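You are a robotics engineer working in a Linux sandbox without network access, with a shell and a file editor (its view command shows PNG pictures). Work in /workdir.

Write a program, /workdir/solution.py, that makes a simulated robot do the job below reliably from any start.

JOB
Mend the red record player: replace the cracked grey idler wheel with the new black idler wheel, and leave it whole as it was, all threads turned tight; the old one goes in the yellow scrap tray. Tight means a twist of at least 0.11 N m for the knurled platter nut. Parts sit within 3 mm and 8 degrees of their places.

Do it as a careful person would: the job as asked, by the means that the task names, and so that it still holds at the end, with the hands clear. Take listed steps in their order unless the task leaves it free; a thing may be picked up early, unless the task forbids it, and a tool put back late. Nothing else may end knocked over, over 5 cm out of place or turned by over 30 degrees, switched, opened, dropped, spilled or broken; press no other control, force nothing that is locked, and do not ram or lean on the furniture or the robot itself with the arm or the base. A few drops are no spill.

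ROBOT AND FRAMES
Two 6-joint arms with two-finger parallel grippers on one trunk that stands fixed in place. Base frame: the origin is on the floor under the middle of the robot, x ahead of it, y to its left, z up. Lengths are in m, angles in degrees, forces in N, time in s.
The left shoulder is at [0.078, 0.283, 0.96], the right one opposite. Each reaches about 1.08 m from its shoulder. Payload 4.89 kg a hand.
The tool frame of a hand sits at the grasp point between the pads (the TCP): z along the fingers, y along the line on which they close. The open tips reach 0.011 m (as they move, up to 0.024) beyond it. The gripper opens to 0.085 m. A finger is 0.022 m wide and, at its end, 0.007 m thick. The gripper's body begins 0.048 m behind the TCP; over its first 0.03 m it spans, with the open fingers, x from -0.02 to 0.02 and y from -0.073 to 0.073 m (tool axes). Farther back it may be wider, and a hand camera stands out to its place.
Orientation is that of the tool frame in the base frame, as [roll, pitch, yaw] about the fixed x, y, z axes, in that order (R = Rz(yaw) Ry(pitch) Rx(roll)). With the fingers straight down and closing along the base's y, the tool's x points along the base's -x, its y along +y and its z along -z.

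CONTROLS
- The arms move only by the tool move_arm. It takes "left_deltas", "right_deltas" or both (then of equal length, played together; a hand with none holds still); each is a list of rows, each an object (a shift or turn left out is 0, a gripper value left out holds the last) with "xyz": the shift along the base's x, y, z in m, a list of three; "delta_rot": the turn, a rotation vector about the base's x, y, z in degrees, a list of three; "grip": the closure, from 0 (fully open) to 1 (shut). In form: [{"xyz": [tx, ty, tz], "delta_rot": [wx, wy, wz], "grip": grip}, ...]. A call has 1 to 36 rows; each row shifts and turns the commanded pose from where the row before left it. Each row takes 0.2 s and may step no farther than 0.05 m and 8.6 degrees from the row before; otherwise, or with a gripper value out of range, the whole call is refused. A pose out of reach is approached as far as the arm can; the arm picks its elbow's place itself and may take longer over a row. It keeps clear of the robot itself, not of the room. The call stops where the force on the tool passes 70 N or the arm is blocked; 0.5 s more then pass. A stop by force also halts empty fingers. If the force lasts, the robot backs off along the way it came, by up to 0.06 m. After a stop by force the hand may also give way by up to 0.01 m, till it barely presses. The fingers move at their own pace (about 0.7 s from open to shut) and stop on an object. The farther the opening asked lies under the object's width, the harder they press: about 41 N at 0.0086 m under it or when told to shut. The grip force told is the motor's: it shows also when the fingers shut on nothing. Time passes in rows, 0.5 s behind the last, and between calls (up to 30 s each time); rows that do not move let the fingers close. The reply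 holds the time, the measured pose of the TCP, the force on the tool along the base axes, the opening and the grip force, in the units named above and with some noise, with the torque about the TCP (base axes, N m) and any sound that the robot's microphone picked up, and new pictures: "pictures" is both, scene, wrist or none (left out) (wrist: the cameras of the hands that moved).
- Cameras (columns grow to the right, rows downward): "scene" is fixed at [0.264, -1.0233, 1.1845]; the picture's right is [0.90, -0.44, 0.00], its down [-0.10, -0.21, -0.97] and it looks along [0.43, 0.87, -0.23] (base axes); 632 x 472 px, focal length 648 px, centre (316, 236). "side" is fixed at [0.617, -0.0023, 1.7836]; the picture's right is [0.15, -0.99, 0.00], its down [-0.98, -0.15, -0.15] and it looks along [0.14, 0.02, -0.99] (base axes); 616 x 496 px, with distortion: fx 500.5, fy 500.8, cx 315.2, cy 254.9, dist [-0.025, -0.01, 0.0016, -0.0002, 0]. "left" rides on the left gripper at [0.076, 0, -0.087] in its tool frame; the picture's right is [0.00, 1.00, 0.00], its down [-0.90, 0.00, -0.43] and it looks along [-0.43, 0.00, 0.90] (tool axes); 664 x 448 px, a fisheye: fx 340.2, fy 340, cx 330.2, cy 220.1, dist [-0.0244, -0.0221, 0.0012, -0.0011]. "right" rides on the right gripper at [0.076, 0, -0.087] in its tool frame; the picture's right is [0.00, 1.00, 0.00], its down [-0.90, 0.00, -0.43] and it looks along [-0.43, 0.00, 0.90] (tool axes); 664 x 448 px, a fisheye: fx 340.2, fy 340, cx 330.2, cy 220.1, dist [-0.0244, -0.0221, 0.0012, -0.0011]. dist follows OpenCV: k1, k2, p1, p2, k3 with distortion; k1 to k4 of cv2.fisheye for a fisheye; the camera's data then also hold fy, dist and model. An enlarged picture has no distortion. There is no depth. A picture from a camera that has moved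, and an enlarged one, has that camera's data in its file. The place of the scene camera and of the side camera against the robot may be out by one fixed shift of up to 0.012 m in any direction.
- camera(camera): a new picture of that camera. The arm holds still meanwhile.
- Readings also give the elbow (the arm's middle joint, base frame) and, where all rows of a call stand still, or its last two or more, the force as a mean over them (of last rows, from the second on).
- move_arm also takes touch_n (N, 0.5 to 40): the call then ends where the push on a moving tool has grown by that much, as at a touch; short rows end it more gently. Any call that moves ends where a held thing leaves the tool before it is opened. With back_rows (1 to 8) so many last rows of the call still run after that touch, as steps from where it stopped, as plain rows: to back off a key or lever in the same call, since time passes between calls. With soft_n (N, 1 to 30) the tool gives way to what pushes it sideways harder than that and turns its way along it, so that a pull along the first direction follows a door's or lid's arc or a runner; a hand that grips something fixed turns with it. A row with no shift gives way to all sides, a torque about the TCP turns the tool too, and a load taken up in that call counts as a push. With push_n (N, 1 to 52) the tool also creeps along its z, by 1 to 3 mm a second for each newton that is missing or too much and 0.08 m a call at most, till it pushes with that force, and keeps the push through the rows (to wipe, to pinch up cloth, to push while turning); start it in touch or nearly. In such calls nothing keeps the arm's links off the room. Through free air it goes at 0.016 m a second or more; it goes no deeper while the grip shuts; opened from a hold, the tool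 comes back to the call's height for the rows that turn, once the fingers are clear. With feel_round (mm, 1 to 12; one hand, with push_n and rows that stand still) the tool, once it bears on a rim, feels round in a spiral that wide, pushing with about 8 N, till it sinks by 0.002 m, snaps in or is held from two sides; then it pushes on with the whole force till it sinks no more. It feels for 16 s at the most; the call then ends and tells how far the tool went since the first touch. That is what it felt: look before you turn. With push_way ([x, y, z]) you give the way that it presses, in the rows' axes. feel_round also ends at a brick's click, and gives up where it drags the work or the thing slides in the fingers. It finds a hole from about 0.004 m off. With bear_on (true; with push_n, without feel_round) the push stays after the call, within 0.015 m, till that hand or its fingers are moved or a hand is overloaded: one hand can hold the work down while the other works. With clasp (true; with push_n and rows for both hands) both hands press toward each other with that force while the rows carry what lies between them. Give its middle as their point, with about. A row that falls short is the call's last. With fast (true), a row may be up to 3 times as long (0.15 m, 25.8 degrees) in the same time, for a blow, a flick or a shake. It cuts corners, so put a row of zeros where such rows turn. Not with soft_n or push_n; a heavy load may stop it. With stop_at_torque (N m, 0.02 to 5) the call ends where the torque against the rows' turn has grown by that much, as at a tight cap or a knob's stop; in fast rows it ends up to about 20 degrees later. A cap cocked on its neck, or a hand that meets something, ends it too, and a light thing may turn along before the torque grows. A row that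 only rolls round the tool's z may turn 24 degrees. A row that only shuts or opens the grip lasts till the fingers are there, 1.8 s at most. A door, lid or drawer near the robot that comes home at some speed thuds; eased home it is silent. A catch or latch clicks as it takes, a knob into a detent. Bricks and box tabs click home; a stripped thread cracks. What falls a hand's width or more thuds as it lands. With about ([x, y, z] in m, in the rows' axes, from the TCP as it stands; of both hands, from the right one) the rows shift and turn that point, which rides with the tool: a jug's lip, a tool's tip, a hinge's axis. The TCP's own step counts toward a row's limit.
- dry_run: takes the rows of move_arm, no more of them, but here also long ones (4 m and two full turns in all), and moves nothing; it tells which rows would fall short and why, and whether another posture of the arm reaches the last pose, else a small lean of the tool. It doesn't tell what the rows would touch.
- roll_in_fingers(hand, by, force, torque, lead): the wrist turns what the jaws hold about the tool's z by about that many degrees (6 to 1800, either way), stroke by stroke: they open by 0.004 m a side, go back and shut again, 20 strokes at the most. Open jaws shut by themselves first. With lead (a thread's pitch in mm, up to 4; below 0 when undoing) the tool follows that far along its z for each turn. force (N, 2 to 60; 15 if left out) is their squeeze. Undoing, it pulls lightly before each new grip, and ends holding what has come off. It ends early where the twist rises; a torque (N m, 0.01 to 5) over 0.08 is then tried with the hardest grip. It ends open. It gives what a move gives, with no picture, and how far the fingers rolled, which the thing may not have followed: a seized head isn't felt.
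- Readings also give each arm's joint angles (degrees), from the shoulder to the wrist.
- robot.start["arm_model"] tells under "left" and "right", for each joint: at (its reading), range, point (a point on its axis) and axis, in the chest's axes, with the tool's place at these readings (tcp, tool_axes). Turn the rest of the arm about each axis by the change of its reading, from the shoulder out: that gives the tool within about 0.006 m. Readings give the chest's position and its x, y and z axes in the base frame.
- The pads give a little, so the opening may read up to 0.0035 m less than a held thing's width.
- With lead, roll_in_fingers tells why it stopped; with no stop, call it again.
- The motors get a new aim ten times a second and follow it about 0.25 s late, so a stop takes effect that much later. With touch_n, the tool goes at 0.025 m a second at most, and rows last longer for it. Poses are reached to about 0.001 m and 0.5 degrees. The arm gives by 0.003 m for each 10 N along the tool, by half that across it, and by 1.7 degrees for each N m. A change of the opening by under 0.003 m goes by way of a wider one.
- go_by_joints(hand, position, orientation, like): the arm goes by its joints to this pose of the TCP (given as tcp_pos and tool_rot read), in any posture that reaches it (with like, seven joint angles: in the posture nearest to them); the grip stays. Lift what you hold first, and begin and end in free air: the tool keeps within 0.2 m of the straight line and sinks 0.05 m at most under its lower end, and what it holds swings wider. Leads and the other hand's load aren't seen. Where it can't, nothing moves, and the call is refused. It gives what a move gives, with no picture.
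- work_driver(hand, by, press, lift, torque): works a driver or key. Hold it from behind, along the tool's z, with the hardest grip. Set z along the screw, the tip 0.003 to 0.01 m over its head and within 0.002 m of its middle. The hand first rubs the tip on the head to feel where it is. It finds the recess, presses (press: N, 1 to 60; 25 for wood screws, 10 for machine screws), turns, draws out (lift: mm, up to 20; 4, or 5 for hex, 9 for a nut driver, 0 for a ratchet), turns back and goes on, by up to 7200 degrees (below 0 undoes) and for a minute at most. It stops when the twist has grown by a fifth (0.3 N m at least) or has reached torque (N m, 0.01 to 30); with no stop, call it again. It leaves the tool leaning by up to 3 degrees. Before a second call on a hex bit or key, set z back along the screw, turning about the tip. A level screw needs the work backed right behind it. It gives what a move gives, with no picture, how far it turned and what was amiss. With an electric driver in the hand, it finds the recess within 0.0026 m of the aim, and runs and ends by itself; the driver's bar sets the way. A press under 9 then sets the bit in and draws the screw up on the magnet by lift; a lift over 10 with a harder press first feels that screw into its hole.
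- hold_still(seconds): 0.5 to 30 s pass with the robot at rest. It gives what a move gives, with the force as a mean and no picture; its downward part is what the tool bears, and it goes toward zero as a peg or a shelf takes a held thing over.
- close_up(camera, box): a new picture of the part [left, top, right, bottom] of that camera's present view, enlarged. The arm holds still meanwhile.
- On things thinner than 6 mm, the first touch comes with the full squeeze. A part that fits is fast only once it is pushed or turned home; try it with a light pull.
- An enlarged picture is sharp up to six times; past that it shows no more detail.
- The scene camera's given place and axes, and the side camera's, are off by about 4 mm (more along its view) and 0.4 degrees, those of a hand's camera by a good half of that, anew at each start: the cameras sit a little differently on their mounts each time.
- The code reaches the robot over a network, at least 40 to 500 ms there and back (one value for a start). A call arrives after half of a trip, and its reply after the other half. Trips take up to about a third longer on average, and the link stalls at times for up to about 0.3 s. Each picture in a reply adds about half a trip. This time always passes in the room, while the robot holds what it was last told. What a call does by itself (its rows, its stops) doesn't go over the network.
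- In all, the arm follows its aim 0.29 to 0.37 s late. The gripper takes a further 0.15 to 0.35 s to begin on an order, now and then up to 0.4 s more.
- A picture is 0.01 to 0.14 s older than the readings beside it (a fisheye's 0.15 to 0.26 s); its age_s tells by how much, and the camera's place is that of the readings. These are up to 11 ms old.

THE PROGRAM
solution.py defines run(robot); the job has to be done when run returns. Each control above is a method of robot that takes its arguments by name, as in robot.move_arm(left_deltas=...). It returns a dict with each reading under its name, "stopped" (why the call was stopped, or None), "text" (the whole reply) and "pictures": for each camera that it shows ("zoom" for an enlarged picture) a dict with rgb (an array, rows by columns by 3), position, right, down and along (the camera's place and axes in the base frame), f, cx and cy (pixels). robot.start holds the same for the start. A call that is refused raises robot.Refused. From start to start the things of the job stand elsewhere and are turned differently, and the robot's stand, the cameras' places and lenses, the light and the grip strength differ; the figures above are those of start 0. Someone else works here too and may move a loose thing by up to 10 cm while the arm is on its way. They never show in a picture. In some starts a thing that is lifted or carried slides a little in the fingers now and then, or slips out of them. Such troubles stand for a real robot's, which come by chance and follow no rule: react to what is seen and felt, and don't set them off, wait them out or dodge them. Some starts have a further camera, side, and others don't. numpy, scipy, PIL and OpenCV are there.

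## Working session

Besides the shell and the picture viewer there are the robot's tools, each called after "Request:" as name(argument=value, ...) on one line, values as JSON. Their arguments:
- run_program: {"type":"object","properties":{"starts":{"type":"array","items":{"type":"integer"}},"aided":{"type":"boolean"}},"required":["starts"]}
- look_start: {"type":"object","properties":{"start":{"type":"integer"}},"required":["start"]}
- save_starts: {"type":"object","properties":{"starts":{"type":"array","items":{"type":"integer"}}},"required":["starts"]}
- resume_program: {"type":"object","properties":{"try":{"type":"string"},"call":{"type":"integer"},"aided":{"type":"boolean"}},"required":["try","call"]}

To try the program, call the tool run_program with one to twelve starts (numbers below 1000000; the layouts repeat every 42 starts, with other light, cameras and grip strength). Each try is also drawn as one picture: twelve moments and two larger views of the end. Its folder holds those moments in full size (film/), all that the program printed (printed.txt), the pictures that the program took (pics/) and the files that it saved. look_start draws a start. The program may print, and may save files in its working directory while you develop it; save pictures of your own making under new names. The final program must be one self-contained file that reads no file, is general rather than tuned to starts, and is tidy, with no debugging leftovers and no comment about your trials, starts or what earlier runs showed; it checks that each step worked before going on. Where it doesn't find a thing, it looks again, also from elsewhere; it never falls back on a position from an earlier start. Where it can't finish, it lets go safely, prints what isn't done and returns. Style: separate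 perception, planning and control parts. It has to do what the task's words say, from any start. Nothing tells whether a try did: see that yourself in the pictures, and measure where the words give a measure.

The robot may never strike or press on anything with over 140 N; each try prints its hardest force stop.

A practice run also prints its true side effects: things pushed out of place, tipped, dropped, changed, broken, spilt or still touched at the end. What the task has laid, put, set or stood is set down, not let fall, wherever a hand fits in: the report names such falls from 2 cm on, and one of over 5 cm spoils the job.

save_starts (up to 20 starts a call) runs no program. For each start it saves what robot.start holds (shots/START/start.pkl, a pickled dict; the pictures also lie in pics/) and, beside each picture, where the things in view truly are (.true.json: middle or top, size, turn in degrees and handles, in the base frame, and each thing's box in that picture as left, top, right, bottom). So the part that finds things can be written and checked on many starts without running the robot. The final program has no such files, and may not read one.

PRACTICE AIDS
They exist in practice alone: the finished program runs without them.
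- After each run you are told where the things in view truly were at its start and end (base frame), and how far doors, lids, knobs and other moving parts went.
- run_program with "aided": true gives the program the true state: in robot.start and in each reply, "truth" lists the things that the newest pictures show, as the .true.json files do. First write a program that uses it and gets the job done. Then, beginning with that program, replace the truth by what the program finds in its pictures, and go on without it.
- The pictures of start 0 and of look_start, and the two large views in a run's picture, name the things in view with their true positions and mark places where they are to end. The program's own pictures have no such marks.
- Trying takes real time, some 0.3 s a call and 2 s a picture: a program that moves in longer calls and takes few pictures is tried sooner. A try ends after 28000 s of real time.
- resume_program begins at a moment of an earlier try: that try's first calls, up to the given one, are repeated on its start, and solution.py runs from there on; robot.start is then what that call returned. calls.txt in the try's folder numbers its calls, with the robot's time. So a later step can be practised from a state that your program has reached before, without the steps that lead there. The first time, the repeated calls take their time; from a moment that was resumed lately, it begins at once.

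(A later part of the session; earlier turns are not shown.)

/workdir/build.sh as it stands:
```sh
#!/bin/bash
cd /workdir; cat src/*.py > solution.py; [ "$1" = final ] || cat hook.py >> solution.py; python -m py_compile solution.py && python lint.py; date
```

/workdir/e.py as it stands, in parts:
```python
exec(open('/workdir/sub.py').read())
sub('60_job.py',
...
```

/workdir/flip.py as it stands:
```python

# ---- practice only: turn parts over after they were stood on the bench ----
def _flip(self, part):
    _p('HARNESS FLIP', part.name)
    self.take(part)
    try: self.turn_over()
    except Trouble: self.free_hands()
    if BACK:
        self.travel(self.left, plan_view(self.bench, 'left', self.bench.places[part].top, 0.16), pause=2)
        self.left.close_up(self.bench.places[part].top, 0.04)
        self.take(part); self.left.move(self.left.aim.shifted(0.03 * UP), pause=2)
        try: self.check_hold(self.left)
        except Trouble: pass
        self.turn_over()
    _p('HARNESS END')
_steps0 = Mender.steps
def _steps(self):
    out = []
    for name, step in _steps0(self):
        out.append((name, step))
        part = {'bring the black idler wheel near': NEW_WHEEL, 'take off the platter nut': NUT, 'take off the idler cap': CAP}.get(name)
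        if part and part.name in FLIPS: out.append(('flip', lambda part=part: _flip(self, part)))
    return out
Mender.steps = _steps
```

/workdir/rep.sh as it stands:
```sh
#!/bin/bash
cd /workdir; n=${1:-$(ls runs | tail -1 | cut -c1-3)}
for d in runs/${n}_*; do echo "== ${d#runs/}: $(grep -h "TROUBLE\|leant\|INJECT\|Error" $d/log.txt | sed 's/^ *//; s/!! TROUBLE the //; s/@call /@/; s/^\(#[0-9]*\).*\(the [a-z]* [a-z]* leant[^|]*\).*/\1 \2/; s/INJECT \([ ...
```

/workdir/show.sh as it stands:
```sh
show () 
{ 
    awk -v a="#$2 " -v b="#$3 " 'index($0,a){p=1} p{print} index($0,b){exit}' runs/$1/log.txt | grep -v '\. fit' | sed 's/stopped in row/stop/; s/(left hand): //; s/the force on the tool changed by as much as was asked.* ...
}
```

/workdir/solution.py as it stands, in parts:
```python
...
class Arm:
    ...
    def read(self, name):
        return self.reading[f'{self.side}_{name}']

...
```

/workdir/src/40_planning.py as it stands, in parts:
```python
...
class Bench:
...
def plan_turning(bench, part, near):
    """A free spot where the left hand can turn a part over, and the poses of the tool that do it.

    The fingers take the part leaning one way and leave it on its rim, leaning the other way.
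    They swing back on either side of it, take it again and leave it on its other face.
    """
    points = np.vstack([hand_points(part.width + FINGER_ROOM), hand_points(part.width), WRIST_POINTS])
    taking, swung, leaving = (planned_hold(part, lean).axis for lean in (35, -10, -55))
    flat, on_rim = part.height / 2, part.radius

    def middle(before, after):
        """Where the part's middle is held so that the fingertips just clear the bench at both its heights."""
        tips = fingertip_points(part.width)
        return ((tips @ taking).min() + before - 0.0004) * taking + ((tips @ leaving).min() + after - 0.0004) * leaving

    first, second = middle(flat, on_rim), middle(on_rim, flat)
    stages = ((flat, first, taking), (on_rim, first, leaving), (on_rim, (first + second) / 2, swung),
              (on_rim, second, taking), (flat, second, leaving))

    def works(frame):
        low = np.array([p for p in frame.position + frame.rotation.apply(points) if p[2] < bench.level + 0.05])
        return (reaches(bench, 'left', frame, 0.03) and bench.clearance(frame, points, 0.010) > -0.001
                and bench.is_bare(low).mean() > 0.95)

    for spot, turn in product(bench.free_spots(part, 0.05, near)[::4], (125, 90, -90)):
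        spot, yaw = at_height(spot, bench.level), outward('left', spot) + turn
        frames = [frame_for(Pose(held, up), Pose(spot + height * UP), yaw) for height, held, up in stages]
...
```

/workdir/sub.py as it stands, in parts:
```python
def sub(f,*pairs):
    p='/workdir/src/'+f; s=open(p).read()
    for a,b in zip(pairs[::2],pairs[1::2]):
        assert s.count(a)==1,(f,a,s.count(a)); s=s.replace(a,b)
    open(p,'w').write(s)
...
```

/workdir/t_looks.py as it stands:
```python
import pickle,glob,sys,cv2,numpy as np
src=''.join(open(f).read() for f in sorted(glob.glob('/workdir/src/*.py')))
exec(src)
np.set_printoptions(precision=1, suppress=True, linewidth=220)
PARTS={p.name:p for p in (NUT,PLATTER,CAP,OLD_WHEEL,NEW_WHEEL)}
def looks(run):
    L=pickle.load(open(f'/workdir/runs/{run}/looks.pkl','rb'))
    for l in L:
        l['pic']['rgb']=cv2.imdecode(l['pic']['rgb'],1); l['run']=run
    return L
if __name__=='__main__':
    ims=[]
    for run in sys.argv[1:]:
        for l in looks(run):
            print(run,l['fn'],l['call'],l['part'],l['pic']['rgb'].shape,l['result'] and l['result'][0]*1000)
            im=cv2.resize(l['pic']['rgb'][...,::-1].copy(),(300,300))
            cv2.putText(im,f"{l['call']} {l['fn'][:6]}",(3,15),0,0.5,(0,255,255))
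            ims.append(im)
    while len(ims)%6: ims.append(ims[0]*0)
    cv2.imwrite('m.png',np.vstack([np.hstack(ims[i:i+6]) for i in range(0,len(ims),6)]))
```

```bash
cd /workdir; ls runs/027_start12 runs/027_start12/film; ls runs/027_start12/pics | head -80; cat hook.py; cat t_show.py
```

```text
runs/027_start12:
calls.txt
film
film.png
log.txt
looks.pkl
pics
printed.txt
solution.py

runs/027_start12/film:
00_0s.png
01_41s.png
02_68s.png
03_105s.png
04_151s.png
05_219s.png
06_272s.png
07_383s.png
08_532s.png
09_697s.png
10_774s.png
11_889s.png
000_left.json
000_left.png
000_right.json
000_right.png
000_scene.json
000_scene.png
000_side.json
000_side.png
002_right.json
002_right.png
003_zoom.json
003_zoom.png
007_right.json
007_right.png
010_left.json
010_left.png
014_left.json
014_left.png
016_zoom.json
016_zoom.png
021_zoom.json
021_zoom.png
024_zoom.json
024_zoom.png
026_zoom.json
026_zoom.png
030_zoom.json
030_zoom.png
033_zoom.json
033_zoom.png
047_zoom.json
047_zoom.png
107_zoom.json
107_zoom.png
134_zoom.json
134_zoom.png
143_left.json
143_left.png
144_zoom.json
144_zoom.png
146_zoom.json
146_zoom.png
158_zoom.json
158_zoom.png
169_zoom.json
169_zoom.png
194_right.json
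194_right.png
196_right.json
196_right.png
198_right.json
198_right.png
202_zoom.json
202_zoom.png
208_left.json
208_left.png
215_left.json
215_left.png
216_zoom.json
216_zoom.png
218_zoom.json
218_zoom.png
222_right.json
222_right.png
223_zoom.json
223_zoom.png
227_zoom.json
227_zoom.png
232_zoom.json
232_zoom.png
241_zoom.json
241_zoom.png
243_zoom.json
243_zoom.png
265_zoom.json
265_zoom.png
268_left.json
268_left.png
269_zoom.json
269_zoom.png


# ---- development logging ----
import traceback as _tb, time as _time
np.set_printoptions(precision=1, suppress=True, linewidth=220)
_log = open('log.txt', 'w')
_depth = [0]
_calls = [0]
def _p(*a): print(' ' * _depth[0] + ' '.join(str(x) for x in a), file=_log, flush=True)
def _s(v):
    if isinstance(v, Part): return v.name
    if isinstance(v, Arm): return v.side
    if isinstance(v, Pose): return 'P%s t%.1f' % (v.top * 1000, v.tilt)
    if isinstance(v, Frame):
        y, a = yaw_and_axis(v.rotation); return 'F%s y%.0f t%.0f' % (v.position * 1000, y, angle_between(a, UP))
    if isinstance(v, Layout): return 'L%s y%.1f' % (v.origin * 1000, v.yaw)
    if isinstance(v, np.ndarray): return str(v * 1000)
    if isinstance(v, float): return '%.4g' % v
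    if isinstance(v, (list, tuple)): return '[' + ', '.join(_s(x) for x in v[:3]) + ']'
    if isinstance(v, (dict, View, Bench)) or callable(v): return '.'
    return str(v)
def _wrap(f, name, skip, enter=True):
    def g(*a, **k):
        if enter: _p('>', name, *[_s(x) for x in a[skip:]])
        _depth[0] += 1
        try:
            r = f(*a, **k)
        except Trouble as e:
            if not getattr(e, 'told', 0): _p('!! TROUBLE', e, '@call', _calls[0]); e.told = 1
            raise
        finally:
            _depth[0] -= 1
        if r is not None or not enter: _p('=', name, _s(r))
        return r
    return g
for _n, _f in list(vars(Mender).items()):
    if callable(_f) and _n not in ('__init__', 'travel', 'rest', 'note', 'views_around', 'steps', 'left_grasp', 'attempt', 'regrip_nut', 'nut_is_free'):
        setattr(Mender, _n, _wrap(_f, _n, 1))
_al = Mender.align_right_camera
def _al2(self):
    _al(self); _p('right trim', _s(self.right.trim))
Mender.align_right_camera = _al2
_looks = []
_truth = [None]
def _keep(f, name):
    def g(picture, trim, part, expected, *a):
        r = f(picture, trim, part, expected, *a)
        _looks.append(dict(fn=name, call=_calls[0], part=part.name, trim=trim, expected=(expected.top, expected.axis), args=a, result=r and (r.top, r.axis), truth=_truth[0],
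                           pic={**picture, 'rgb': cv2.imencode('.jpg', picture['rgb'], [1, 97])[1]}))
        import pickle; pickle.dump(_looks, open('looks.pkl', 'wb'))
        return r
    return g
for _n in ('follow_part', 'recognise_part', 'find_held_part'):
    globals()[_n] = _keep(globals()[_n], _n)
for _n in ('follow_part', 'recognise_part', 'find_held_part', 'calibrate_camera', 'find_tray', 'find_player_yaw', 'spot_candidates'):
    globals()[_n] = _wrap(globals()[_n], _n, 9, False)
_fit = fit_pose
def fit_pose(*a, **k):
    r = _fit(*a, **k); _p('. fit', _s(r[0]), 'support %.2f' % r[1]); return r
class _Robot:
    def __init__(s, robot): s._r = robot; s.start = robot.start; s.Refused = robot.Refused
    def __getattr__(s, name):
        def g(**k):
            r = getattr(s._r, name)(**k); _calls[0] += 1
            if name == 'move_arm':
                h = 'left' if 'left_deltas' in k else 'right'
                fr = Frame(np.array(r[h + '_tcp_pos']), Rotation.from_euler('xyz', r[h + '_tool_rot'], degrees=True))
                extra = [l for l in r['text'].split('\n') if not l.startswith(('left_', 'right_', 'chest', 't:', 'left joints', 'right joints', 'stopped'))]
                _p('#%d t%.0f' % (_calls[0], r['t']), h[0], len(k[h + '_deltas']), {a: b for a, b in k.items() if 'deltas' not in a} or '', _s(fr),
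                   'f', r[h + '_contact_force'], 'tz', r[h + '_wrist_torque'][2], 'gap %.1f' % (r[h + '_finger_gap'] * 1000), (r['stopped'] or '')[:90], ' | '.join(extra)[:200])
            else:
                _p('#%d' % _calls[0], name, k); _truth[0] = r.get('truth')
                for t in r.get('truth') or []:
                    if name == 'close_up' and any(n in t['name'] for n in ('nut', 'platter', 'wheel', 'cap')) and abs(View(r['pictures']['zoom']).project(np.array(t['centre'])) - 330).max() < 330:
                        _p('   T', t['name'], t.get('centre'), t.get('foot_top_z'))
            return r
        return g
_run = run
def run(robot):
    try:
        _run(_Robot(robot))
    except Exception:
        _p(_tb.format_exc()); raise
    _p('cpu', _time.process_time())
from t_looks import *
ims=[]
for a in sys.argv[1:]:
    run,c=a.split(':')
    l=[l for l in looks(run) if l['call']==int(c)][-1]
    v=View(l['pic'],l['trim']); im=l['pic']['rgb'][...,::-1].copy()
    for p,col in ((l['expected'],(255,0,0)),(l['result'],(0,0,255))):
        if p is None: continue
        p=Pose(*p)
        for r in PARTS[l['part']].rings:
            for q in v.project(p.top-r.depth*p.axis+r.radius*ring_directions(v,p,r,24)): cv2.circle(im,tuple(np.round(q).astype(int)),3,col,-1)
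    im=cv2.resize(im,(440,440),interpolation=cv2.INTER_AREA); cv2.putText(im,a,(3,15),0,0.5,(0,255,255)); ims.append(im)
n=min(4,len(ims))
while len(ims)%n: ims.append(ims[0]*0)
cv2.imwrite('m.png',np.vstack([np.hstack(ims[i:i+n]) for i in range(0,len(ims),n)]))
```

```bash
cd /workdir; cp -r src src_bak027; python3 - <<'E'
exec(open('/workdir/sub.py').read())
sub('src/40_planning.py',
"""    flat, on_rim = part.height / 2, part.radius
""",
"""    flat, on_rim = part.height / 2, part.radius
    short = max(0.0, 0.014 - part.radius)  # the pads need more of a small part, so it is let go just above the bench
""",
"""    first, second = middle(flat, on_rim), middle(on_rim, flat)
    stages = ((flat, first, taking), (on_rim, first, leaving), (on_rim, (first + second) / 2, swung),
              (on_rim, second, taking), (flat, second, leaving))
""",
"""    first, second = middle(flat, on_rim + short), middle(on_rim, flat + short)
    stages = ((flat, first, taking), (on_rim + short, first, leaving), (on_rim, (first + second) / 2, swung),
              (on_rim, second, taking), (flat + short, second, leaving))
""")
E
cat sub.py; ./build.sh; echo "BACK=False; FLIPS=('platter nut','idler cap')" >> solution.py; cat flip.py >> solution.py; python3 -c "import ast;ast.parse(open('solution.py').read())"; python3 t_wall.py 2>&1 | tail -15; . ./show.sh; show 027_start5 88 101 220
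```

```text
def sub(f,*pairs):
    p='/workdir/src/'+f; s=open(p).read()
    for a,b in zip(pairs[::2],pairs[1::2]):
        assert s.count(a)==1,(f,a,s.count(a)); s=s.replace(a,b)
    open(p,'w').write(s)
def cut(f,a,b,new):
    p='/workdir/src/'+f; s=open(p).read()
    assert s.count(a)==1,(f,a,s.count(a)); i=s.index(a); j=s.index(b,i+1) if b else len(s)
    open(p,'w').write(s[:i]+new+s[j:])
unused: [] long lines: [] lines 1466
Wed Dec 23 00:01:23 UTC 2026
309 201 True start17 [0.614 0.708] True 13 [0.858 0.372 0.778] [array([0.678, 0.156]), array([0.678, 0.156])] 0.2
107 24 True start18 [0.67  0.604] True 13 [0.774 0.432 0.778] [array([0.714, 0.204]), array([0.714, 0.168])] 0.2
334 190 True start19 [0.666 0.66 ] True 13 [0.846 0.384 0.778] [array([0.714, 0.348]), array([0.714, 0.348])] 0.2
351 237 True start20 [0.662 0.708] True 13 [0.918 0.396 0.778] [array([0.75 , 0.156]), array([0.762, 0.132])] 0.1
290 165 True start21 [0.614 0.8  ] True 13 [0.882 0.552 0.778] [array([0.726, 0.576]), array([0.726, 0.576])] 0.2
309 231 True start22 [0.61  0.704] True 13 [0.75  0.384 0.778] [array([0.81 , 0.516]), array([0.81 , 0.516])] 0.4
202 125 True start23 [0.67  0.608] True 13 [0.93  0.36  0.778] [array([0.726, 0.204]), array([0.738, 0.204])] 0.2
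383 252 True start24 [0.61  0.708] True 13 [0.87  0.372 0.778] [array([0.678, 0.288]), array([0.678, 0.288])] 0.2
350 239 True start25 [0.666 0.8  ] True 13 [0.786 0.468 0.778] [array([0.714, 0.216]), array([0.726, 0.264])] 0.2
277 202 True start26 [0.614 0.712] True 13 [0.726 0.372 0.778] [array([0.81 , 0.504]), array([0.822, 0.48 ])] 0.5
194 61 True start27 [0.714 0.76 ] True 13 [0.87  0.528 0.778] [array([0.762, 0.612]), array([0.762, 0.228])] 0.3
312 170 True start28 [0.614 0.66 ] True 13 [0.762 0.396 0.778] [array([0.678, 0.504]), array([0.678, 0.504])] 0.4
396 289 True start29 [0.614 0.704] True 13 [0.786 0.36  0.778] [array([0.702, 0.468]), array([0.702, 0.468])] 0.4
278 169 True start30 [0.614 0.712] True 13 [0.894 0.432 0.778] [array([0.702, 0.276]), array([0.714, 0.288])] 0.2
333 237 True start31 [0.61 0.66] True 13 [0.834 0.348 0.778] [array([0.666, 0.216]), array([0.666, 0.168])] 0.2
  #88 t195 l 12 {'touch_n': 3.0} F[677.7 335.7 756.6] y11 t0 f [0.3, 0.4, 0.4] tz 0.03 gap 24.8 stop 11 F  
  #89 t196 l 1  F[677.7 335.6 756.6] y11 t0 f [-0.4, 0.3, 0.3] tz -0.05 gap 38.7  
  #90 t198 l 2  F[678.5 335.2 791.4] y11 t0 f [0.2, -0.1, 0.6] tz 0.03 gap 38.7  
 #91 t202 l 18  F[676.2 324.9 775.9] y82 t35 f [0.7, -0.2, -0.3] tz -0.04 gap 38.7  
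 #92 t204 l 8 {'touch_n': 6.0} F[676.4 326.3 755.5] y82 t35 f [-0.1, 0.1, 0.3] tz -0.01 gap 38.7  
 #93 t206 l 2  F[676.3 326.1 756. ] y82 t35 f [-1.2, -0.3, 2.3] tz -0.01 gap 24.9  
 #94 t212 l 27  F[682.2 356.6 755.3] y82 t55 f [0.1, 0.6, -0.6] tz 0.01 gap 24.9  
 #95 t213 l 3 {'touch_n': 6.0} F[681.7 357.4 753.3] y82 t55 f [-0.3, -0.9, 0.2] tz 0.0 gap 24.9  
 #96 t214 l 1  F[681.  356.7 753.3] y82 t55 f [-0.2, -0.8, -0.3] tz -0.02 gap 30.8  
 #97 t220 l 24  F[675.2 319.1 760.8] y82 t35 f [-1.3, 0.3, 0.4] tz 0.01 gap 30.8  
 #98 t221 l 2 {'touch_n': 6.0} F[675.8 319.7 759.2] y83 t35 f [-0.5, 0.7, 0.8] tz 0.04 gap 30.8 stop 2 F c 
 #99 t223 l 2  F[674.8 319.1 759.6] y82 t35 f [-0.2, 0.4, -0.1] tz -0.01 gap 0.0 stop 2 the held thing left the tool
 #100 t224 l 1  F[674.6 320.2 760.1] y82 t35 f [-3.0, 4.2, 3.1] tz 0.09 gap 39.3  
 !! TROUBLE the platter nut could not be turned over @call 100
> free_hands
 #101 t225 l 2  F[674.4 320.  779.8] y82 t35 f [0.3, 0.5, -0.1] tz 0.0 gap 40.1  Traceback (most recent call last):
  File "<stdin>", line 2, in <module>
  File "<string>", line 2, in sub
FileNotFoundError: [Errno 2] No such file or directory: '/workdir/src/src/40_planning.py'
```

```bash
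cd /workdir; python3 - <<'E'
exec(open('/workdir/sub.py').read())
sub('40_planning.py',
"""    flat, on_rim = part.height / 2, part.radius
""",
"""    flat, on_rim = part.height / 2, part.radius
    short = 0.0055  # let go so far above the bench, the part can sit deep enough between the pads
""",
"""    first, second = middle(flat, on_rim), middle(on_rim, flat)
    stages = ((flat, first, taking), (on_rim, first, leaving), (on_rim, (first + second) / 2, swung),
              (on_rim, second, taking), (flat, second, leaving))
""",
"""    first, second = middle(flat, on_rim + short), middle(on_rim, flat + short)
    stages = ((flat, first, taking), (on_rim + short, first, leaving), (on_rim, (first + second) / 2, swung),
              (on_rim, second, taking), (flat + short, second, leaving))
""")
E
./build.sh; echo "BACK=False; FLIPS=('platter nut','idler cap')" >> solution.py; cat flip.py >> solution.py; python3 -c "import ast;ast.parse(open('solution.py').read())"; python3 t_wall.py 2>&1 | grep -c None
```

```text
unused: [] long lines: [] lines 1467
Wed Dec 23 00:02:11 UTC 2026
0
```

Request:
run_program(starts=[0,5,2,12,18,27], aided=true)

```text
start 0: the program ran to its end; ended at 667 s after 284 calls; force stops 0; side effects: none; picture: runs/028_start0/film.png
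truly, at the start (base frame, m): red record player middle [0.819, 0.198, 0.78], turned -48.0 degrees; black idler wheel middle [0.94, -0.222, 0.734], turned -83.0 degrees; record platter middle [0.798, 0.222, 0.802], turned -48.0 degrees; knurled platter nut middle [0.798, 0.222, 0.828], turned -48.0 degrees; player scrap top [0.696, -0.094, 0.734], turned -92.0 degrees; yellow scrap tray middle [0.696, -0.094, 0.744], turned -92.0 degrees; new spares board middle [0.841, -0.071, 0.734], turned -88.0 degrees
truly, at the end (base frame, m): red record player middle [0.819, 0.198, 0.78], turned -48.0 degrees; black idler wheel middle [0.795, 0.163, 0.787], turned -78.0 degrees; record platter middle [0.798, 0.221, 0.802], turned -47.0 degrees; knurled platter nut middle [0.797, 0.221, 0.828], turned 101.0 degrees; cracked grey idler wheel middle [0.696, -0.099, 0.738], turned -129.0 degrees; player scrap top [0.696, -0.094, 0.734], turned -92.0 degrees

start 5: the program ran to its end; ended at 686 s after 321 calls; force stops 0; side effects: none; picture: runs/028_start5/film.png
truly, at the start (base frame, m): red record player middle [0.818, 0.167, 0.78], turned -80.0 degrees; black idler wheel middle [0.956, -0.163, 0.742], turned -101.0 degrees; record platter middle [0.812, 0.199, 0.802], turned -80.0 degrees; knurled platter nut middle [0.812, 0.199, 0.828], turned -80.0 degrees; player scrap top [0.732, -0.154, 0.734], turned -111.0 degrees; yellow scrap tray middle [0.732, -0.154, 0.744], turned -111.0 degrees
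truly, at the end (base frame, m): red record player middle [0.818, 0.167, 0.78], turned -80.0 degrees; black idler wheel middle [0.779, 0.151, 0.787], turned -81.0 degrees; record platter middle [0.812, 0.199, 0.802], turned -80.0 degrees; knurled platter nut middle [0.813, 0.199, 0.828], turned 70.0 degrees; cracked grey idler wheel middle [0.736, -0.155, 0.738], turned -131.0 degrees; player scrap top [0.732, -0.153, 0.734], turned -111.0 degrees; yellow scrap tray middle [0.732, -0.153, 0.744], turned -111.0 degrees

start 2: the program ran to its end; ended at 649 s after 304 calls; force stops 0; side effects: none; picture: runs/028_start2/film.png
truly, at the start (base frame, m): red record player middle [0.877, 0.137, 0.78], turned -46.0 degrees; black idler wheel middle [0.967, -0.117, 0.734], turned -116.0 degrees; record platter middle [0.855, 0.16, 0.802], turned -46.0 degrees; knurled platter nut middle [0.855, 0.16, 0.828], turned -46.0 degrees; player scrap top [0.767, -0.233, 0.734], turned -113.0 degrees; yellow scrap tray middle [0.767, -0.233, 0.744], turned -113.0 degrees
truly, at the end (base frame, m): red record player middle [0.877, 0.138, 0.78], turned -47.0 degrees; black idler wheel middle [0.854, 0.102, 0.787], turned -109.0 degrees; record platter middle [0.856, 0.161, 0.802], turned -47.0 degrees; knurled platter nut middle [0.855, 0.161, 0.828], turned 16.0 degrees; cracked grey idler wheel middle [0.773, -0.24, 0.738], turned -134.0 degrees; player scrap top [0.767, -0.233, 0.734], turned -113.0 degrees; yellow scrap tray middle [0.767, -0.233, 0.744], turned -113.0 degrees

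start 12: the program ran to its end; ended at 709 s after 332 calls; force stops 0; side effects: none; picture: runs/028_start12/film.png
truly, at the start (base frame, m): red record player middle [0.797, 0.117, 0.78], turned -72.0 degrees; black idler wheel middle [0.928, -0.092, 0.734], turned 10.0 degrees; record platter middle [0.787, 0.147, 0.802], turned -72.0 degrees; knurled platter nut middle [0.787, 0.147, 0.828], turned -72.0 degrees; player scrap top [0.704, -0.202, 0.734], turned -64.0 degrees; yellow scrap tray middle [0.704, -0.202, 0.744], turned -64.0 degrees
truly, at the end (base frame, m): red record player middle [0.797, 0.117, 0.78], turned -72.0 degrees; black idler wheel middle [0.761, 0.095, 0.787], turned 12.0 degrees; record platter middle [0.787, 0.147, 0.802], turned -70.0 degrees; knurled platter nut middle [0.787, 0.147, 0.828], turned 77.0 degrees; cracked grey idler wheel middle [0.707, -0.206, 0.738], turned -134.0 degrees; player scrap top [0.704, -0.202, 0.734], turned -64.0 degrees; yellow scrap tray middle [0.704, -0.202, 0.744], turned -64.0 degrees

start 18: the program ran to its end; ended at 570 s after 252 calls; force stops 0; side effects: none; picture: runs/028_start18/film.png
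truly, at the start (base frame, m): red record player middle [0.869, 0.094, 0.78], turned -96.0 degrees; black idler wheel middle [1.04, -0.162, 0.734], turned 163.0 degrees; record platter middle [0.872, 0.126, 0.802], turned -96.0 degrees; knurled platter nut middle [0.872, 0.126, 0.828], turned -96.0 degrees; player scrap top [0.772, -0.241, 0.734], turned -102.0 degrees; yellow scrap tray middle [0.772, -0.241, 0.744], turned -102.0 degrees
truly, at the end (base frame, m): red record player middle [0.869, 0.094, 0.78], turned -96.0 degrees; black idler wheel middle [0.827, 0.089, 0.787], turned 171.0 degrees; record platter middle [0.872, 0.126, 0.802], turned -95.0 degrees; knurled platter nut middle [0.872, 0.126, 0.828], turned 9.0 degrees; cracked grey idler wheel middle [0.778, -0.248, 0.738], turned -133.0 degrees; player scrap top [0.772, -0.241, 0.734], turned -102.0 degrees; yellow scrap tray middle [0.772, -0.241, 0.744], turned -102.0 degrees

start 27: the program ran to its end; ended at 762 s after 303 calls; force stops 0; side effects: none; picture: runs/028_start27/film.png
truly, at the start (base frame, m): red record player middle [0.913, 0.291, 0.78], turned -79.0 degrees; black idler wheel middle [1.021, -0.122, 0.743], turned 71.0 degrees; record platter middle [0.906, 0.322, 0.802], turned -79.0 degrees; knurled platter nut middle [0.906, 0.322, 0.828], turned -79.0 degrees; player scrap top [0.79, -0.038, 0.734], turned -98.0 degrees; yellow scrap tray middle [0.79, -0.038, 0.744], turned -98.0 degrees
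truly, at the end (base frame, m): red record player middle [0.913, 0.291, 0.78], turned -79.0 degrees; black idler wheel middle [0.874, 0.274, 0.787], turned 84.0 degrees; record platter middle [0.906, 0.322, 0.802], turned -79.0 degrees; white idler cap middle [0.874, 0.274, 0.797], turned -90.0 degrees; knurled platter nut middle [0.906, 0.322, 0.828], turned 43.0 degrees; cracked grey idler wheel middle [0.792, -0.041, 0.738], turned -122.0 degrees; player scrap top [0.79, -0.038, 0.734], turned -98.0 degrees
```

```bash
cd /workdir; ./rep.sh 028; cat runs/028_*/printed.txt
```

```text
== 028_start0: platter nut could not be turned over @100;idler cap could not be turned over @140;idler cap is not where it was @171;idler cap lay upside down @197;platter nut is not where it was @225;
== 028_start12: platter slipped out of the fingers @109;idler cap could not be turned over @152;idler cap is not where it was @189;idler cap could not be turned over @212;idler cap is not where it was @215;platter nut is not where it was @249;platter nut lay upside down @275;
== 028_start18: platter nut could not be turned over @100;idler cap could not be turned over @134;platter nut is not where it was @192;
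== 028_start2: platter nut could not be turned over @101;idler cap could not be turned over @141;idler cap is not where it was @171;idler cap lay upside down @208;platter nut is not where it was @237;
== 028_start27: idler cap could not be turned over @190;platter is not where it was @208;platter nut lay upside down @246;
== 028_start5: idler cap could not be turned over @143;idler cap is not where it was @173;idler cap lay upside down @199;idler cap is not seen on its seat @213;platter nut could not be turned over @259;platter nut is not where it was @262;
```

```bash
cd /workdir; . ./show.sh; show 028_start0 91 101 200; echo; show 028_start0 132 141 200; echo; show 028_start18 91 101 200; echo;  show 028_start18 129 135 200; echo; show 028_start5 196 230 200
```

```text
 #91 t215 l 20  F[813.9 536.4 777.1] y134 t35 f [0.6, -0.4, 0.2] tz 0.02 gap 38.9  
 #92 t218 l 9 {'touch_n': 6.0} F[813.7 536.4 756.4] y134 t35 f [0.3, -0.3, 1.0] tz 0.01 gap 38.9  
 #93 t219 l 2  F[813.8 536.3 756.6] y134 t35 f [-0.6, -0.5, 0.2] tz 0.0 gap 26.2  
 #94 t225 l 24  F[796.4 554.7 755.4] y134 t55 f [0.0, 0.3, -0.7] tz 0.0 gap 26.2  
 #95 t226 l 3 {'touch_n': 6.0} F[796.8 554.5 752.8] y134 t55 f [-0.3, 1.0, 0.5] tz -0.02 gap 26.2  
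 #96 t228 l 1  F[796.7 554.5 752.8] y134 t55 f [-0.6, -0.7, -0.3] tz -0.05 gap 32.8  
 #97 t234 l 24  F[817.5 531.4 759.6] y134 t35 f [0.0, 0.5, 0.0] tz -0.02 gap 32.8  
 #98 t235 l 2 {'touch_n': 6.0} F[817.5 532.  756.6] y134 t35 f [-0.5, 0.9, 0.5] tz -0.03 gap 32.8  
 #99 t236 l 2  F[817.3 531.8 756.1] y134 t35 f [0.7, -0.1, 0.0] tz -0.03 gap 0.1 stop 2 the held thing left the tool
 #100 t238 l 1  F[817.4 531.8 756.2] y134 t35 f [0.9, -0.5, 0.3] tz 0.02 gap 39.8  
 !! TROUBLE the platter nut could not be turned over @call 100
> free_hands
 #101 t239 l 2  F[817.3 531.4 776.2] y134 t35 f [0.5, -1.7, 0.0] tz 0.0 gap 39.8  

 #132 t314 l 9 {'touch_n': 6.0} F[756.2 558.5 757. ] y137 t35 f [-0.3, -0.4, -0.2] tz -0.02 gap 30.8  
 #133 t316 l 2  F[756.3 558.5 757.3] y137 t35 f [0.0, -0.1, 0.1] tz -0.01 gap 15.8  
 #134 t321 l 24  F[733.  579.8 756.4] y137 t55 f [0.3, -0.3, -0.3] tz 0.03 gap 15.8  
 #135 t323 l 3 {'touch_n': 6.0} F[733.8 579.6 753.9] y137 t55 f [0.5, 0.5, 0.0] tz 0.01 gap 15.8  
 #136 t325 l 1  F[733.8 579.6 753.9] y137 t55 f [0.4, 0.4, -0.1] tz 0.03 gap 21.5  
 #137 t330 l 24  F[759.  555.  760.3] y137 t35 f [-0.1, 0.4, 0.7] tz 0.02 gap 21.5  
 #138 t331 l 2 {'touch_n': 6.0} F[758.6 554.2 757. ] y137 t35 f [0.3, -0.2, -0.2] tz 0.02 gap 21.5  
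 #139 t333 l 2  F[758.6 554.2 757.1] y137 t35 f [0.2, 0.8, -0.2] tz -0.03 gap 0.0  
 #140 t335 l 1  F[758.6 554.3 757.1] y137 t35 f [-0.3, 0.3, -0.9] tz 0.06 gap 30.0  
 !! TROUBLE the idler cap could not be turned over @call 140
> free_hands
 #141 t336 l 2  F[759.  555.1 777. ] y137 t35 f [-0.3, 0.8, -0.3] tz 0.01 gap 30.0  

 #91 t213 l 19  F[749.9 295.1 775.9] y80 t35 f [-0.5, 0.4, 0.5] tz 0.0 gap 38.9  
 #92 t216 l 8 {'touch_n': 6.0} F[750.3 295.2 756.1] y80 t35 f [-0.2, 0.1, -0.1] tz -0.02 gap 38.9  
 #93 t217 l 2  F[750.4 295.2 756.2] y80 t35 f [-0.4, -0.5, 0.6] tz -0.01 gap 26.1  
 #94 t223 l 24  F[754.  319.1 756.1] y80 t55 f [0.0, 0.4, 0.5] tz -0.01 gap 26.1  
 #95 t224 l 3 {'touch_n': 6.0} F[754.  318.8 753.3] y80 t55 f [0.2, 0.0, -0.5] tz -0.03 gap 26.1  
 #96 t226 l 1  F[754.  318.7 753.2] y80 t55 f [-0.3, 0.4, -0.1] tz -0.02 gap 32.9  
 #97 t232 l 24  F[747.6 289.  760.2] y80 t35 f [-0.3, -0.9, -0.9] tz -0.01 gap 32.9  
 #98 t233 l 2 {'touch_n': 6.0} F[748.4 289.4 756.5] y80 t35 f [0.3, 0.0, 0.4] tz -0.03 gap 32.9  
 #99 t235 l 2  F[748.  289.9 756.4] y80 t35 f [0.2, -0.4, -0.4] tz -0.02 gap 0.2  
 #100 t236 l 1  F[748.1 289.9 756.4] y80 t35 f [-0.1, -0.1, 0.4] tz 0.01 gap 40.0  
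 !! TROUBLE the platter nut could not be turned over @call 100
> free_hands
 #101 t238 l 2  F[747.9 289.7 776.1] y80 t35 f [-0.3, -0.4, -0.4] tz 0.06 gap 40.0  

  #129 t298 l 1  F[714.2 155.6 757. ] y-5 t0 f [-0.2, 0.1, 0.6] tz 0.0 gap 29.9  
  #130 t299 l 2  F[714.3 155.6 791.1] y-5 t0 f [0.1, -0.5, -0.4] tz 0.0 gap 29.9  
 #131 t305 l 22  F[717.4 165.6 778.9] y-112 t35 f [0.3, -0.3, -0.7] tz -0.03 gap 29.9  
 #132 t307 l 9 {'touch_n': 6.0} F[718.  165.6 763.9] y-112 t35 f [-1.7, 0.2, 1.0] tz -0.01 gap 29.4 stop 9 F c 
 #133 t309 l 2  F[718.  165.6 764. ] y-112 t35 f [-0.7, 1.1, 0.3] tz 0.01 gap 0.0  
 #134 t311 l 1  F[717.  165.2 764.1] y-112 t36 f [0.1, 0.0, 0.1] tz -0.01 gap 29.9  
 !! TROUBLE the idler cap could not be turned over @call 134
> free_hands
 #135 t312 l 2  F[716.9 165.2 783.2] y-112 t35 f [-0.4, 0.1, -0.6] tz 0.02 gap 29.9  

   #196 t426 l 24  F[663.5  64.9 756.9] y94 t55 f [0.1, -0.2, -0.2] tz 0.02 gap 14.5  
   #197 t428 l 3 {'touch_n': 6.0} F[664.2  64.7 754.8] y93 t55 f [-0.4, -1.5, 1.5] tz -0.02 gap 14.5 stop 3 F c 
   #198 t429 l 1  F[663.8  64.9 754.9] y93 t55 f [-4.5, -1.8, 3.4] tz 0.07 gap 19.8  
   #199 t430 l 2  F[663.3  66.1 791.4] y93 t55 f [-0.5, -0.4, 0.6] tz 0.01 gap 20.5  
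  !! TROUBLE the idler cap lay upside down @call 199
> free_hands
 #200 t432 l 2  F[664.3  66.  810.4] y93 t55 f [-0.3, 0.0, 0.6] tz -0.01 gap 20.5  
> put_on idler cap
 > take idler cap
  > bring_within_reach idler cap
  > pick left idler cap .
   > approach left idler cap .
    #201 t436 l 19  F[666.9  49.1 791. ] y10 t0 f [-1.1, 0.8, 0.5] tz 0.01 gap 30.5  
    > look_closely left idler cap P[666.3  47.8 739.8] t0.0
     #202 close_up {'camera': 'left', 'box': [279, 187, 375, 283]}
     = follow_part P[667.   44.8 740.3] t0.5
    = look_closely P[667.3  44.9 739.8] t0.0
    #203 t438 l 4  F[667.2  46.3 768. ] y10 t0 f [-0.9, 0.2, 0.5] tz -0.01 gap 30.5  
    #204 t440 l 5 {'touch_n': 4.0} F[667.5  45.2 756.9] y10 t0 f [0.2, -0.3, -0.5] tz -0.02 gap 30.5  
   = approach P[667.3  44.9 739.8] t0.0
   #205 t441 l 2  F[667.5  45.2 756.9] y10 t0 f [0.4, -0.7, 1.1] tz 0.0 gap 15.7  
  = pick P[667.3  44.9 739.8] t0.0
 > lower_onto_post 10.26 0.0035
  #206 t445 l 16  F[782.1 151.2 835.6] y10 t0 f [-0.2, 0.1, 0.1] tz -0.03 gap 15.7  
  > check_hold left
   #207 close_up {'camera': 'left', 'box': [276, 226, 383, 333]}
   = find_held_part P[781.5 150.9 818.9] t0.0
  #208 t447 l 2  F[781.  150.8 828. ] y10 t0 f [0.4, 0.1, -0.3] tz -0.02 gap 15.7  
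  #209 t449 l 12 {'touch_n': 4.0} F[780.9 151.1 819.6] y10 t0 f [0.0, 0.6, 0.8] tz 0.0 gap 15.7 stop 8 F c 
 > snap_on
  #210 t452 l 12 {'touch_n': 13.0} F[781.3 151.2 818.3] y11 t0 f [-0.2, 0.6, 1.0] tz 0.0 gap 15.7 stop 9 F c heard: snap
 > confirm_seated idler cap
  #211 t453 l 1  F[781.3 151.2 818.3] y10 t0 f [0.5, 0.6, -0.2] tz 0.01 gap 29.4  
  #212 t455 l 4  F[782.2 150.4 854.3] y10 t0 f [-0.1, 0.0, 0.3] tz 0.0 gap 29.7  
  > look_closely left idler cap P[780.5 150.6 801.8] t0.0
   #213 close_up {'camera': 'left', 'box': [283, 184, 378, 280]}
   = follow_part P[778.5 150.2 804.4] t9.1
  = look_closely P[779.8 150.5 801.9] t9.1
  !! TROUBLE the idler cap is not seen on its seat @call 213
> free_hands
 #214 t456 l 2  F[781.3 149.4 873.6] y10 t0 f [-0.7, 0.1, -0.2] tz -0.01 gap 29.7  
> put_on idler cap
 > take idler cap
  > bring_within_reach idler cap
  > pick left idler cap .
   > approach left idler cap .
    #215 t458 l 7  F[772.6 149.  852.4] y10 t9 f [-0.7, 0.9, -0.1] tz 0.0 gap 29.3  
    > look_closely left idler cap P[779.8 150.5 801.9] t9.1
     #216 close_up {'camera': 'left', 'box': [281, 188, 377, 284]}
     = follow_part P[778.8 150.2 802.8] t10.2
    = look_closely P[779.4 150.3 802. ] t10.2
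    #217 t460 l 4  F[774.7 149.9 830.2] y10 t10 f [0.3, -0.2, -0.4] tz 0.01 gap 29.6  
    #218 t462 l 5 {'touch_n': 4.0} F[774.8 150.1 819.8] y10 t10 f [-0.4, -0.5, -0.8] tz 0.01 gap 29.2  
   = approach P[779.4 150.3 802. ] t10.2
   #219 t464 l 2  F[774.7 149.9 819.9] y10 t10 f [0.6, -1.3, 1.2] tz -0.02 gap 15.6  
   > note_post idler cap P[779.4 150.3 802. ] t10.2
   #220 t465 l 4 {'touch_n': 25.0} F[775.9 149.6 834.5] y10 t10 f [-0.5, -0.2, -0.9] tz 0.0 gap 15.6  heard: pop
  = pick P[779.4 150.3 802. ] t10.2
 > lower_onto_post 10.26 0.0035
  #221 t468 l 9  F[779.  150.  836.5] y10 t0 f [0.3, 0.4, -1.1] tz -0.02 gap 15.6  
  > check_hold left
   #222 close_up {'camera': 'left', 'box': [277, 228, 382, 333]}
   = find_held_part P[781.6 150.3 818.8] t10.3
  #223 t470 l 5  F[774.5 148.8 828.8] y10 t10 f [0.4, -0.2, 0.0] tz 0.03 gap 15.6  
  #224 t473 l 12 {'touch_n': 4.0} F[774.8 148.9 821. ] y10 t10 f [-0.4, 0.8, 0.4] tz -0.04 gap 15.6 stop 9 F c 
 > snap_on
  #225 t475 l 12 {'touch_n': 13.0} F[774.8 149.  819.9] y10 t10 f [-1.8, 0.4, -0.8] tz 0.06 gap 15.6 stop 7 F c heard: snap
 > confirm_seated idler cap
  #226 t476 l 1  F[776.  149.2 819.7] y10 t10 f [0.0, -0.7, 0.3] tz 0.0 gap 29.7  
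  #227 t478 l 4  F[775.6 149.7 855.2] y10 t10 f [-0.5, -0.5, -0.7] tz -0.02 gap 29.7  
  > look_closely left idler cap P[780.5 150.6 801.8] t0.0
   #228 close_up {'camera': 'left', 'box': [278, 178, 374, 274]}
   = follow_part P[780.5 150.6 801.6] t0.8
  = look_closely P[780.4 150.6 801.8] t0.0
> put_on platter
 > take platter
  > bring_within_reach platter
  > pick left platter .
   > approach left platter .
    #229 t482 l 15  F[797.3 408.3 813.8] y10 t0 f [0.6, 0.8, 0.4] tz 0.01 gap 51.6  
    > look_closely left platter P[797.8 407.5 766.8] t0.0
     #230 close_up {'camera': 'left', 'box': [255, 169, 401, 314]}
```

```bash
cd /workdir; python3 - <<'E'
exec(open('/workdir/sub.py').read())
sub('40_planning.py',
"""    short = 0.0055  # let go so far above the bench, the part can sit deep enough between the pads
""",
"""    # Let go a little above the bench, a small part can sit deep enough between the pads.
    over_rim, over_face = max(on_rim, 0.0105), flat + 0.005
""",
"""    first, second = middle(flat, on_rim + short), middle(on_rim, flat + short)
    stages = ((flat, first, taking), (on_rim + short, first, leaving), (on_rim, (first + second) / 2, swung),
              (on_rim, second, taking), (flat + short, second, leaving))
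""",
"""    first, second = middle(flat, over_rim), middle(on_rim, over_face)
    stages = ((flat, first, taking), (over_rim, first, leaving), (on_rim, (first + second) / 2, swung),
              (on_rim, second, taking), (over_face, second, leaving))
""")
E
./build.sh; echo "BACK=False; FLIPS=('platter nut','idler cap')" >> solution.py; cat flip.py >> solution.py; python3 -c "import ast;ast.parse(open('solution.py').read())"
```

```text
unused: [] long lines: [] lines 1468
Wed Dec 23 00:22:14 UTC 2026
```

Request:
run_program(starts=[0,5,2,12,18,27], aided=true)

```text
start 0: the program ran to its end; ended at 675 s after 289 calls; force stops 0; side effects: none; picture: runs/029_start0/film.png
truly, at the start (base frame, m): red record player middle [0.819, 0.198, 0.78], turned -48.0 degrees; black idler wheel middle [0.94, -0.222, 0.734], turned -83.0 degrees; record platter middle [0.798, 0.222, 0.802], turned -48.0 degrees; knurled platter nut middle [0.798, 0.222, 0.828], turned -48.0 degrees; player scrap top [0.696, -0.094, 0.734], turned -92.0 degrees; yellow scrap tray middle [0.696, -0.094, 0.744], turned -92.0 degrees; new spares board middle [0.841, -0.071, 0.734], turned -88.0 degrees
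truly, at the end (base frame, m): red record player middle [0.819, 0.198, 0.78], turned -48.0 degrees; black idler wheel middle [0.795, 0.163, 0.787], turned -78.0 degrees; record platter middle [0.797, 0.222, 0.802], turned -48.0 degrees; white idler cap middle [0.795, 0.163, 0.797], turned -34.0 degrees; knurled platter nut middle [0.797, 0.221, 0.828], turned 109.0 degrees; cracked grey idler wheel middle [0.697, -0.097, 0.738], turned -130.0 degrees; player scrap top [0.696, -0.094, 0.734], turned -92.0 degrees

start 5: the program ran to its end; ended at 664 s after 300 calls; force stops 0; side effects: none; picture: runs/029_start5/film.png
truly, at the start (base frame, m): red record player middle [0.818, 0.167, 0.78], turned -80.0 degrees; black idler wheel middle [0.956, -0.163, 0.742], turned -101.0 degrees; record platter middle [0.812, 0.199, 0.802], turned -80.0 degrees; knurled platter nut middle [0.812, 0.199, 0.828], turned -80.0 degrees; player scrap top [0.732, -0.154, 0.734], turned -111.0 degrees; yellow scrap tray middle [0.732, -0.154, 0.744], turned -111.0 degrees
truly, at the end (base frame, m): red record player middle [0.818, 0.167, 0.78], turned -80.0 degrees; black idler wheel middle [0.779, 0.151, 0.787], turned -80.0 degrees; record platter middle [0.813, 0.199, 0.802], turned -80.0 degrees; knurled platter nut middle [0.813, 0.199, 0.828], turned 70.0 degrees; cracked grey idler wheel middle [0.737, -0.155, 0.738], turned -131.0 degrees; player scrap top [0.732, -0.154, 0.734], turned -111.0 degrees; yellow scrap tray middle [0.732, -0.154, 0.744], turned -111.0 degrees

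start 2: the program ran to its end; ended at 697 s after 321 calls; force stops 0; side effects: none; picture: runs/029_start2/film.png
truly, at the start (base frame, m): red record player middle [0.877, 0.137, 0.78], turned -46.0 degrees; black idler wheel middle [0.967, -0.117, 0.734], turned -116.0 degrees; record platter middle [0.855, 0.16, 0.802], turned -46.0 degrees; knurled platter nut middle [0.855, 0.16, 0.828], turned -46.0 degrees; player scrap top [0.767, -0.233, 0.734], turned -113.0 degrees; yellow scrap tray middle [0.767, -0.233, 0.744], turned -113.0 degrees
truly, at the end (base frame, m): red record player middle [0.877, 0.137, 0.78], turned -46.0 degrees; black idler wheel middle [0.854, 0.102, 0.787], turned -103.0 degrees; record platter middle [0.855, 0.16, 0.802], turned -46.0 degrees; white idler cap middle [0.854, 0.102, 0.797], turned -55.0 degrees; knurled platter nut middle [0.855, 0.16, 0.828], turned 107.0 degrees; cracked grey idler wheel middle [0.772, -0.242, 0.738], turned -133.0 degrees; player scrap top [0.767, -0.234, 0.734], turned -114.0 degrees; yellow scrap tray middle [0.767, -0.234, 0.744], turned -114.0 degrees

start 12: the program ran to its end; ended at 587 s after 276 calls; force stops 0; side effects: none; picture: runs/029_start12/film.png
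truly, at the start (base frame, m): red record player middle [0.797, 0.117, 0.78], turned -72.0 degrees; black idler wheel middle [0.928, -0.092, 0.734], turned 10.0 degrees; record platter middle [0.787, 0.147, 0.802], turned -72.0 degrees; knurled platter nut middle [0.787, 0.147, 0.828], turned -72.0 degrees; player scrap top [0.704, -0.202, 0.734], turned -64.0 degrees; yellow scrap tray middle [0.704, -0.202, 0.744], turned -64.0 degrees
truly, at the end (base frame, m): red record player middle [0.797, 0.117, 0.78], turned -72.0 degrees; black idler wheel middle [0.761, 0.095, 0.787], turned 12.0 degrees; record platter middle [0.787, 0.147, 0.802], turned -72.0 degrees; white idler cap middle [0.761, 0.095, 0.797], turned -73.0 degrees; knurled platter nut middle [0.787, 0.147, 0.828], turned 57.0 degrees; cracked grey idler wheel middle [0.706, -0.206, 0.738], turned -134.0 degrees; player scrap top [0.704, -0.202, 0.734], turned -64.0 degrees; yellow scrap tray middle [0.704, -0.202, 0.744], turned -64.0 degrees

start 18: the program ran to its end; ended at 711 s after 308 calls; force stops 0; side effects: none; picture: runs/029_start18/film.png
truly, at the start (base frame, m): red record player middle [0.869, 0.094, 0.78], turned -96.0 degrees; black idler wheel middle [1.04, -0.162, 0.734], turned 163.0 degrees; record platter middle [0.872, 0.126, 0.802], turned -96.0 degrees; knurled platter nut middle [0.872, 0.126, 0.828], turned -96.0 degrees; player scrap top [0.772, -0.241, 0.734], turned -102.0 degrees; yellow scrap tray middle [0.772, -0.241, 0.744], turned -102.0 degrees
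truly, at the end (base frame, m): red record player middle [0.869, 0.094, 0.78], turned -96.0 degrees; black idler wheel middle [0.827, 0.089, 0.787], turned 170.0 degrees; record platter middle [0.872, 0.126, 0.802], turned -96.0 degrees; knurled platter nut middle [0.872, 0.126, 0.828], turned -13.0 degrees; cracked grey idler wheel middle [0.777, -0.247, 0.738], turned -133.0 degrees; player scrap top [0.772, -0.241, 0.734], turned -102.0 degrees; yellow scrap tray middle [0.772, -0.241, 0.744], turned -102.0 degrees

start 27: the program ran to its end; ended at 758 s after 298 calls; force stops 0; side effects: none; picture: runs/029_start27/film.png
truly, at the start (base frame, m): red record player middle [0.913, 0.291, 0.78], turned -79.0 degrees; black idler wheel middle [1.021, -0.122, 0.743], turned 71.0 degrees; record platter middle [0.906, 0.322, 0.802], turned -79.0 degrees; knurled platter nut middle [0.906, 0.322, 0.828], turned -79.0 degrees; player scrap top [0.79, -0.038, 0.734], turned -98.0 degrees; yellow scrap tray middle [0.79, -0.038, 0.744], turned -98.0 degrees
truly, at the end (base frame, m): red record player middle [0.913, 0.291, 0.78], turned -79.0 degrees; black idler wheel middle [0.874, 0.273, 0.787], turned 85.0 degrees; record platter middle [0.907, 0.323, 0.802], turned -79.0 degrees; knurled platter nut middle [0.906, 0.322, 0.828], turned 72.0 degrees; cracked grey idler wheel middle [0.792, -0.041, 0.738], turned -122.0 degrees; player scrap top [0.79, -0.038, 0.734], turned -98.0 degrees
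```

```bash
cd /workdir; ./rep.sh 029; cat runs/029_*/printed.txt
```

```text
== 029_start0: idler cap could not be turned over @136;idler cap is not where it was @166;idler cap is no longer held squarely @177;platter nut lay upside down @233;
== 029_start12: left hand has no way to get there @128;platter nut lay upside down @218;
== 029_start18: idler cap lay upside down @199;platter nut lay upside down @251;
== 029_start2: black idler wheel is not where it was @162;idler cap lay upside down @215;platter nut lay upside down @264;
== 029_start27: idler cap lay upside down @193;platter nut lay upside down @241;
== 029_start5: idler cap lay upside down @195;platter nut lay upside down @243;
```

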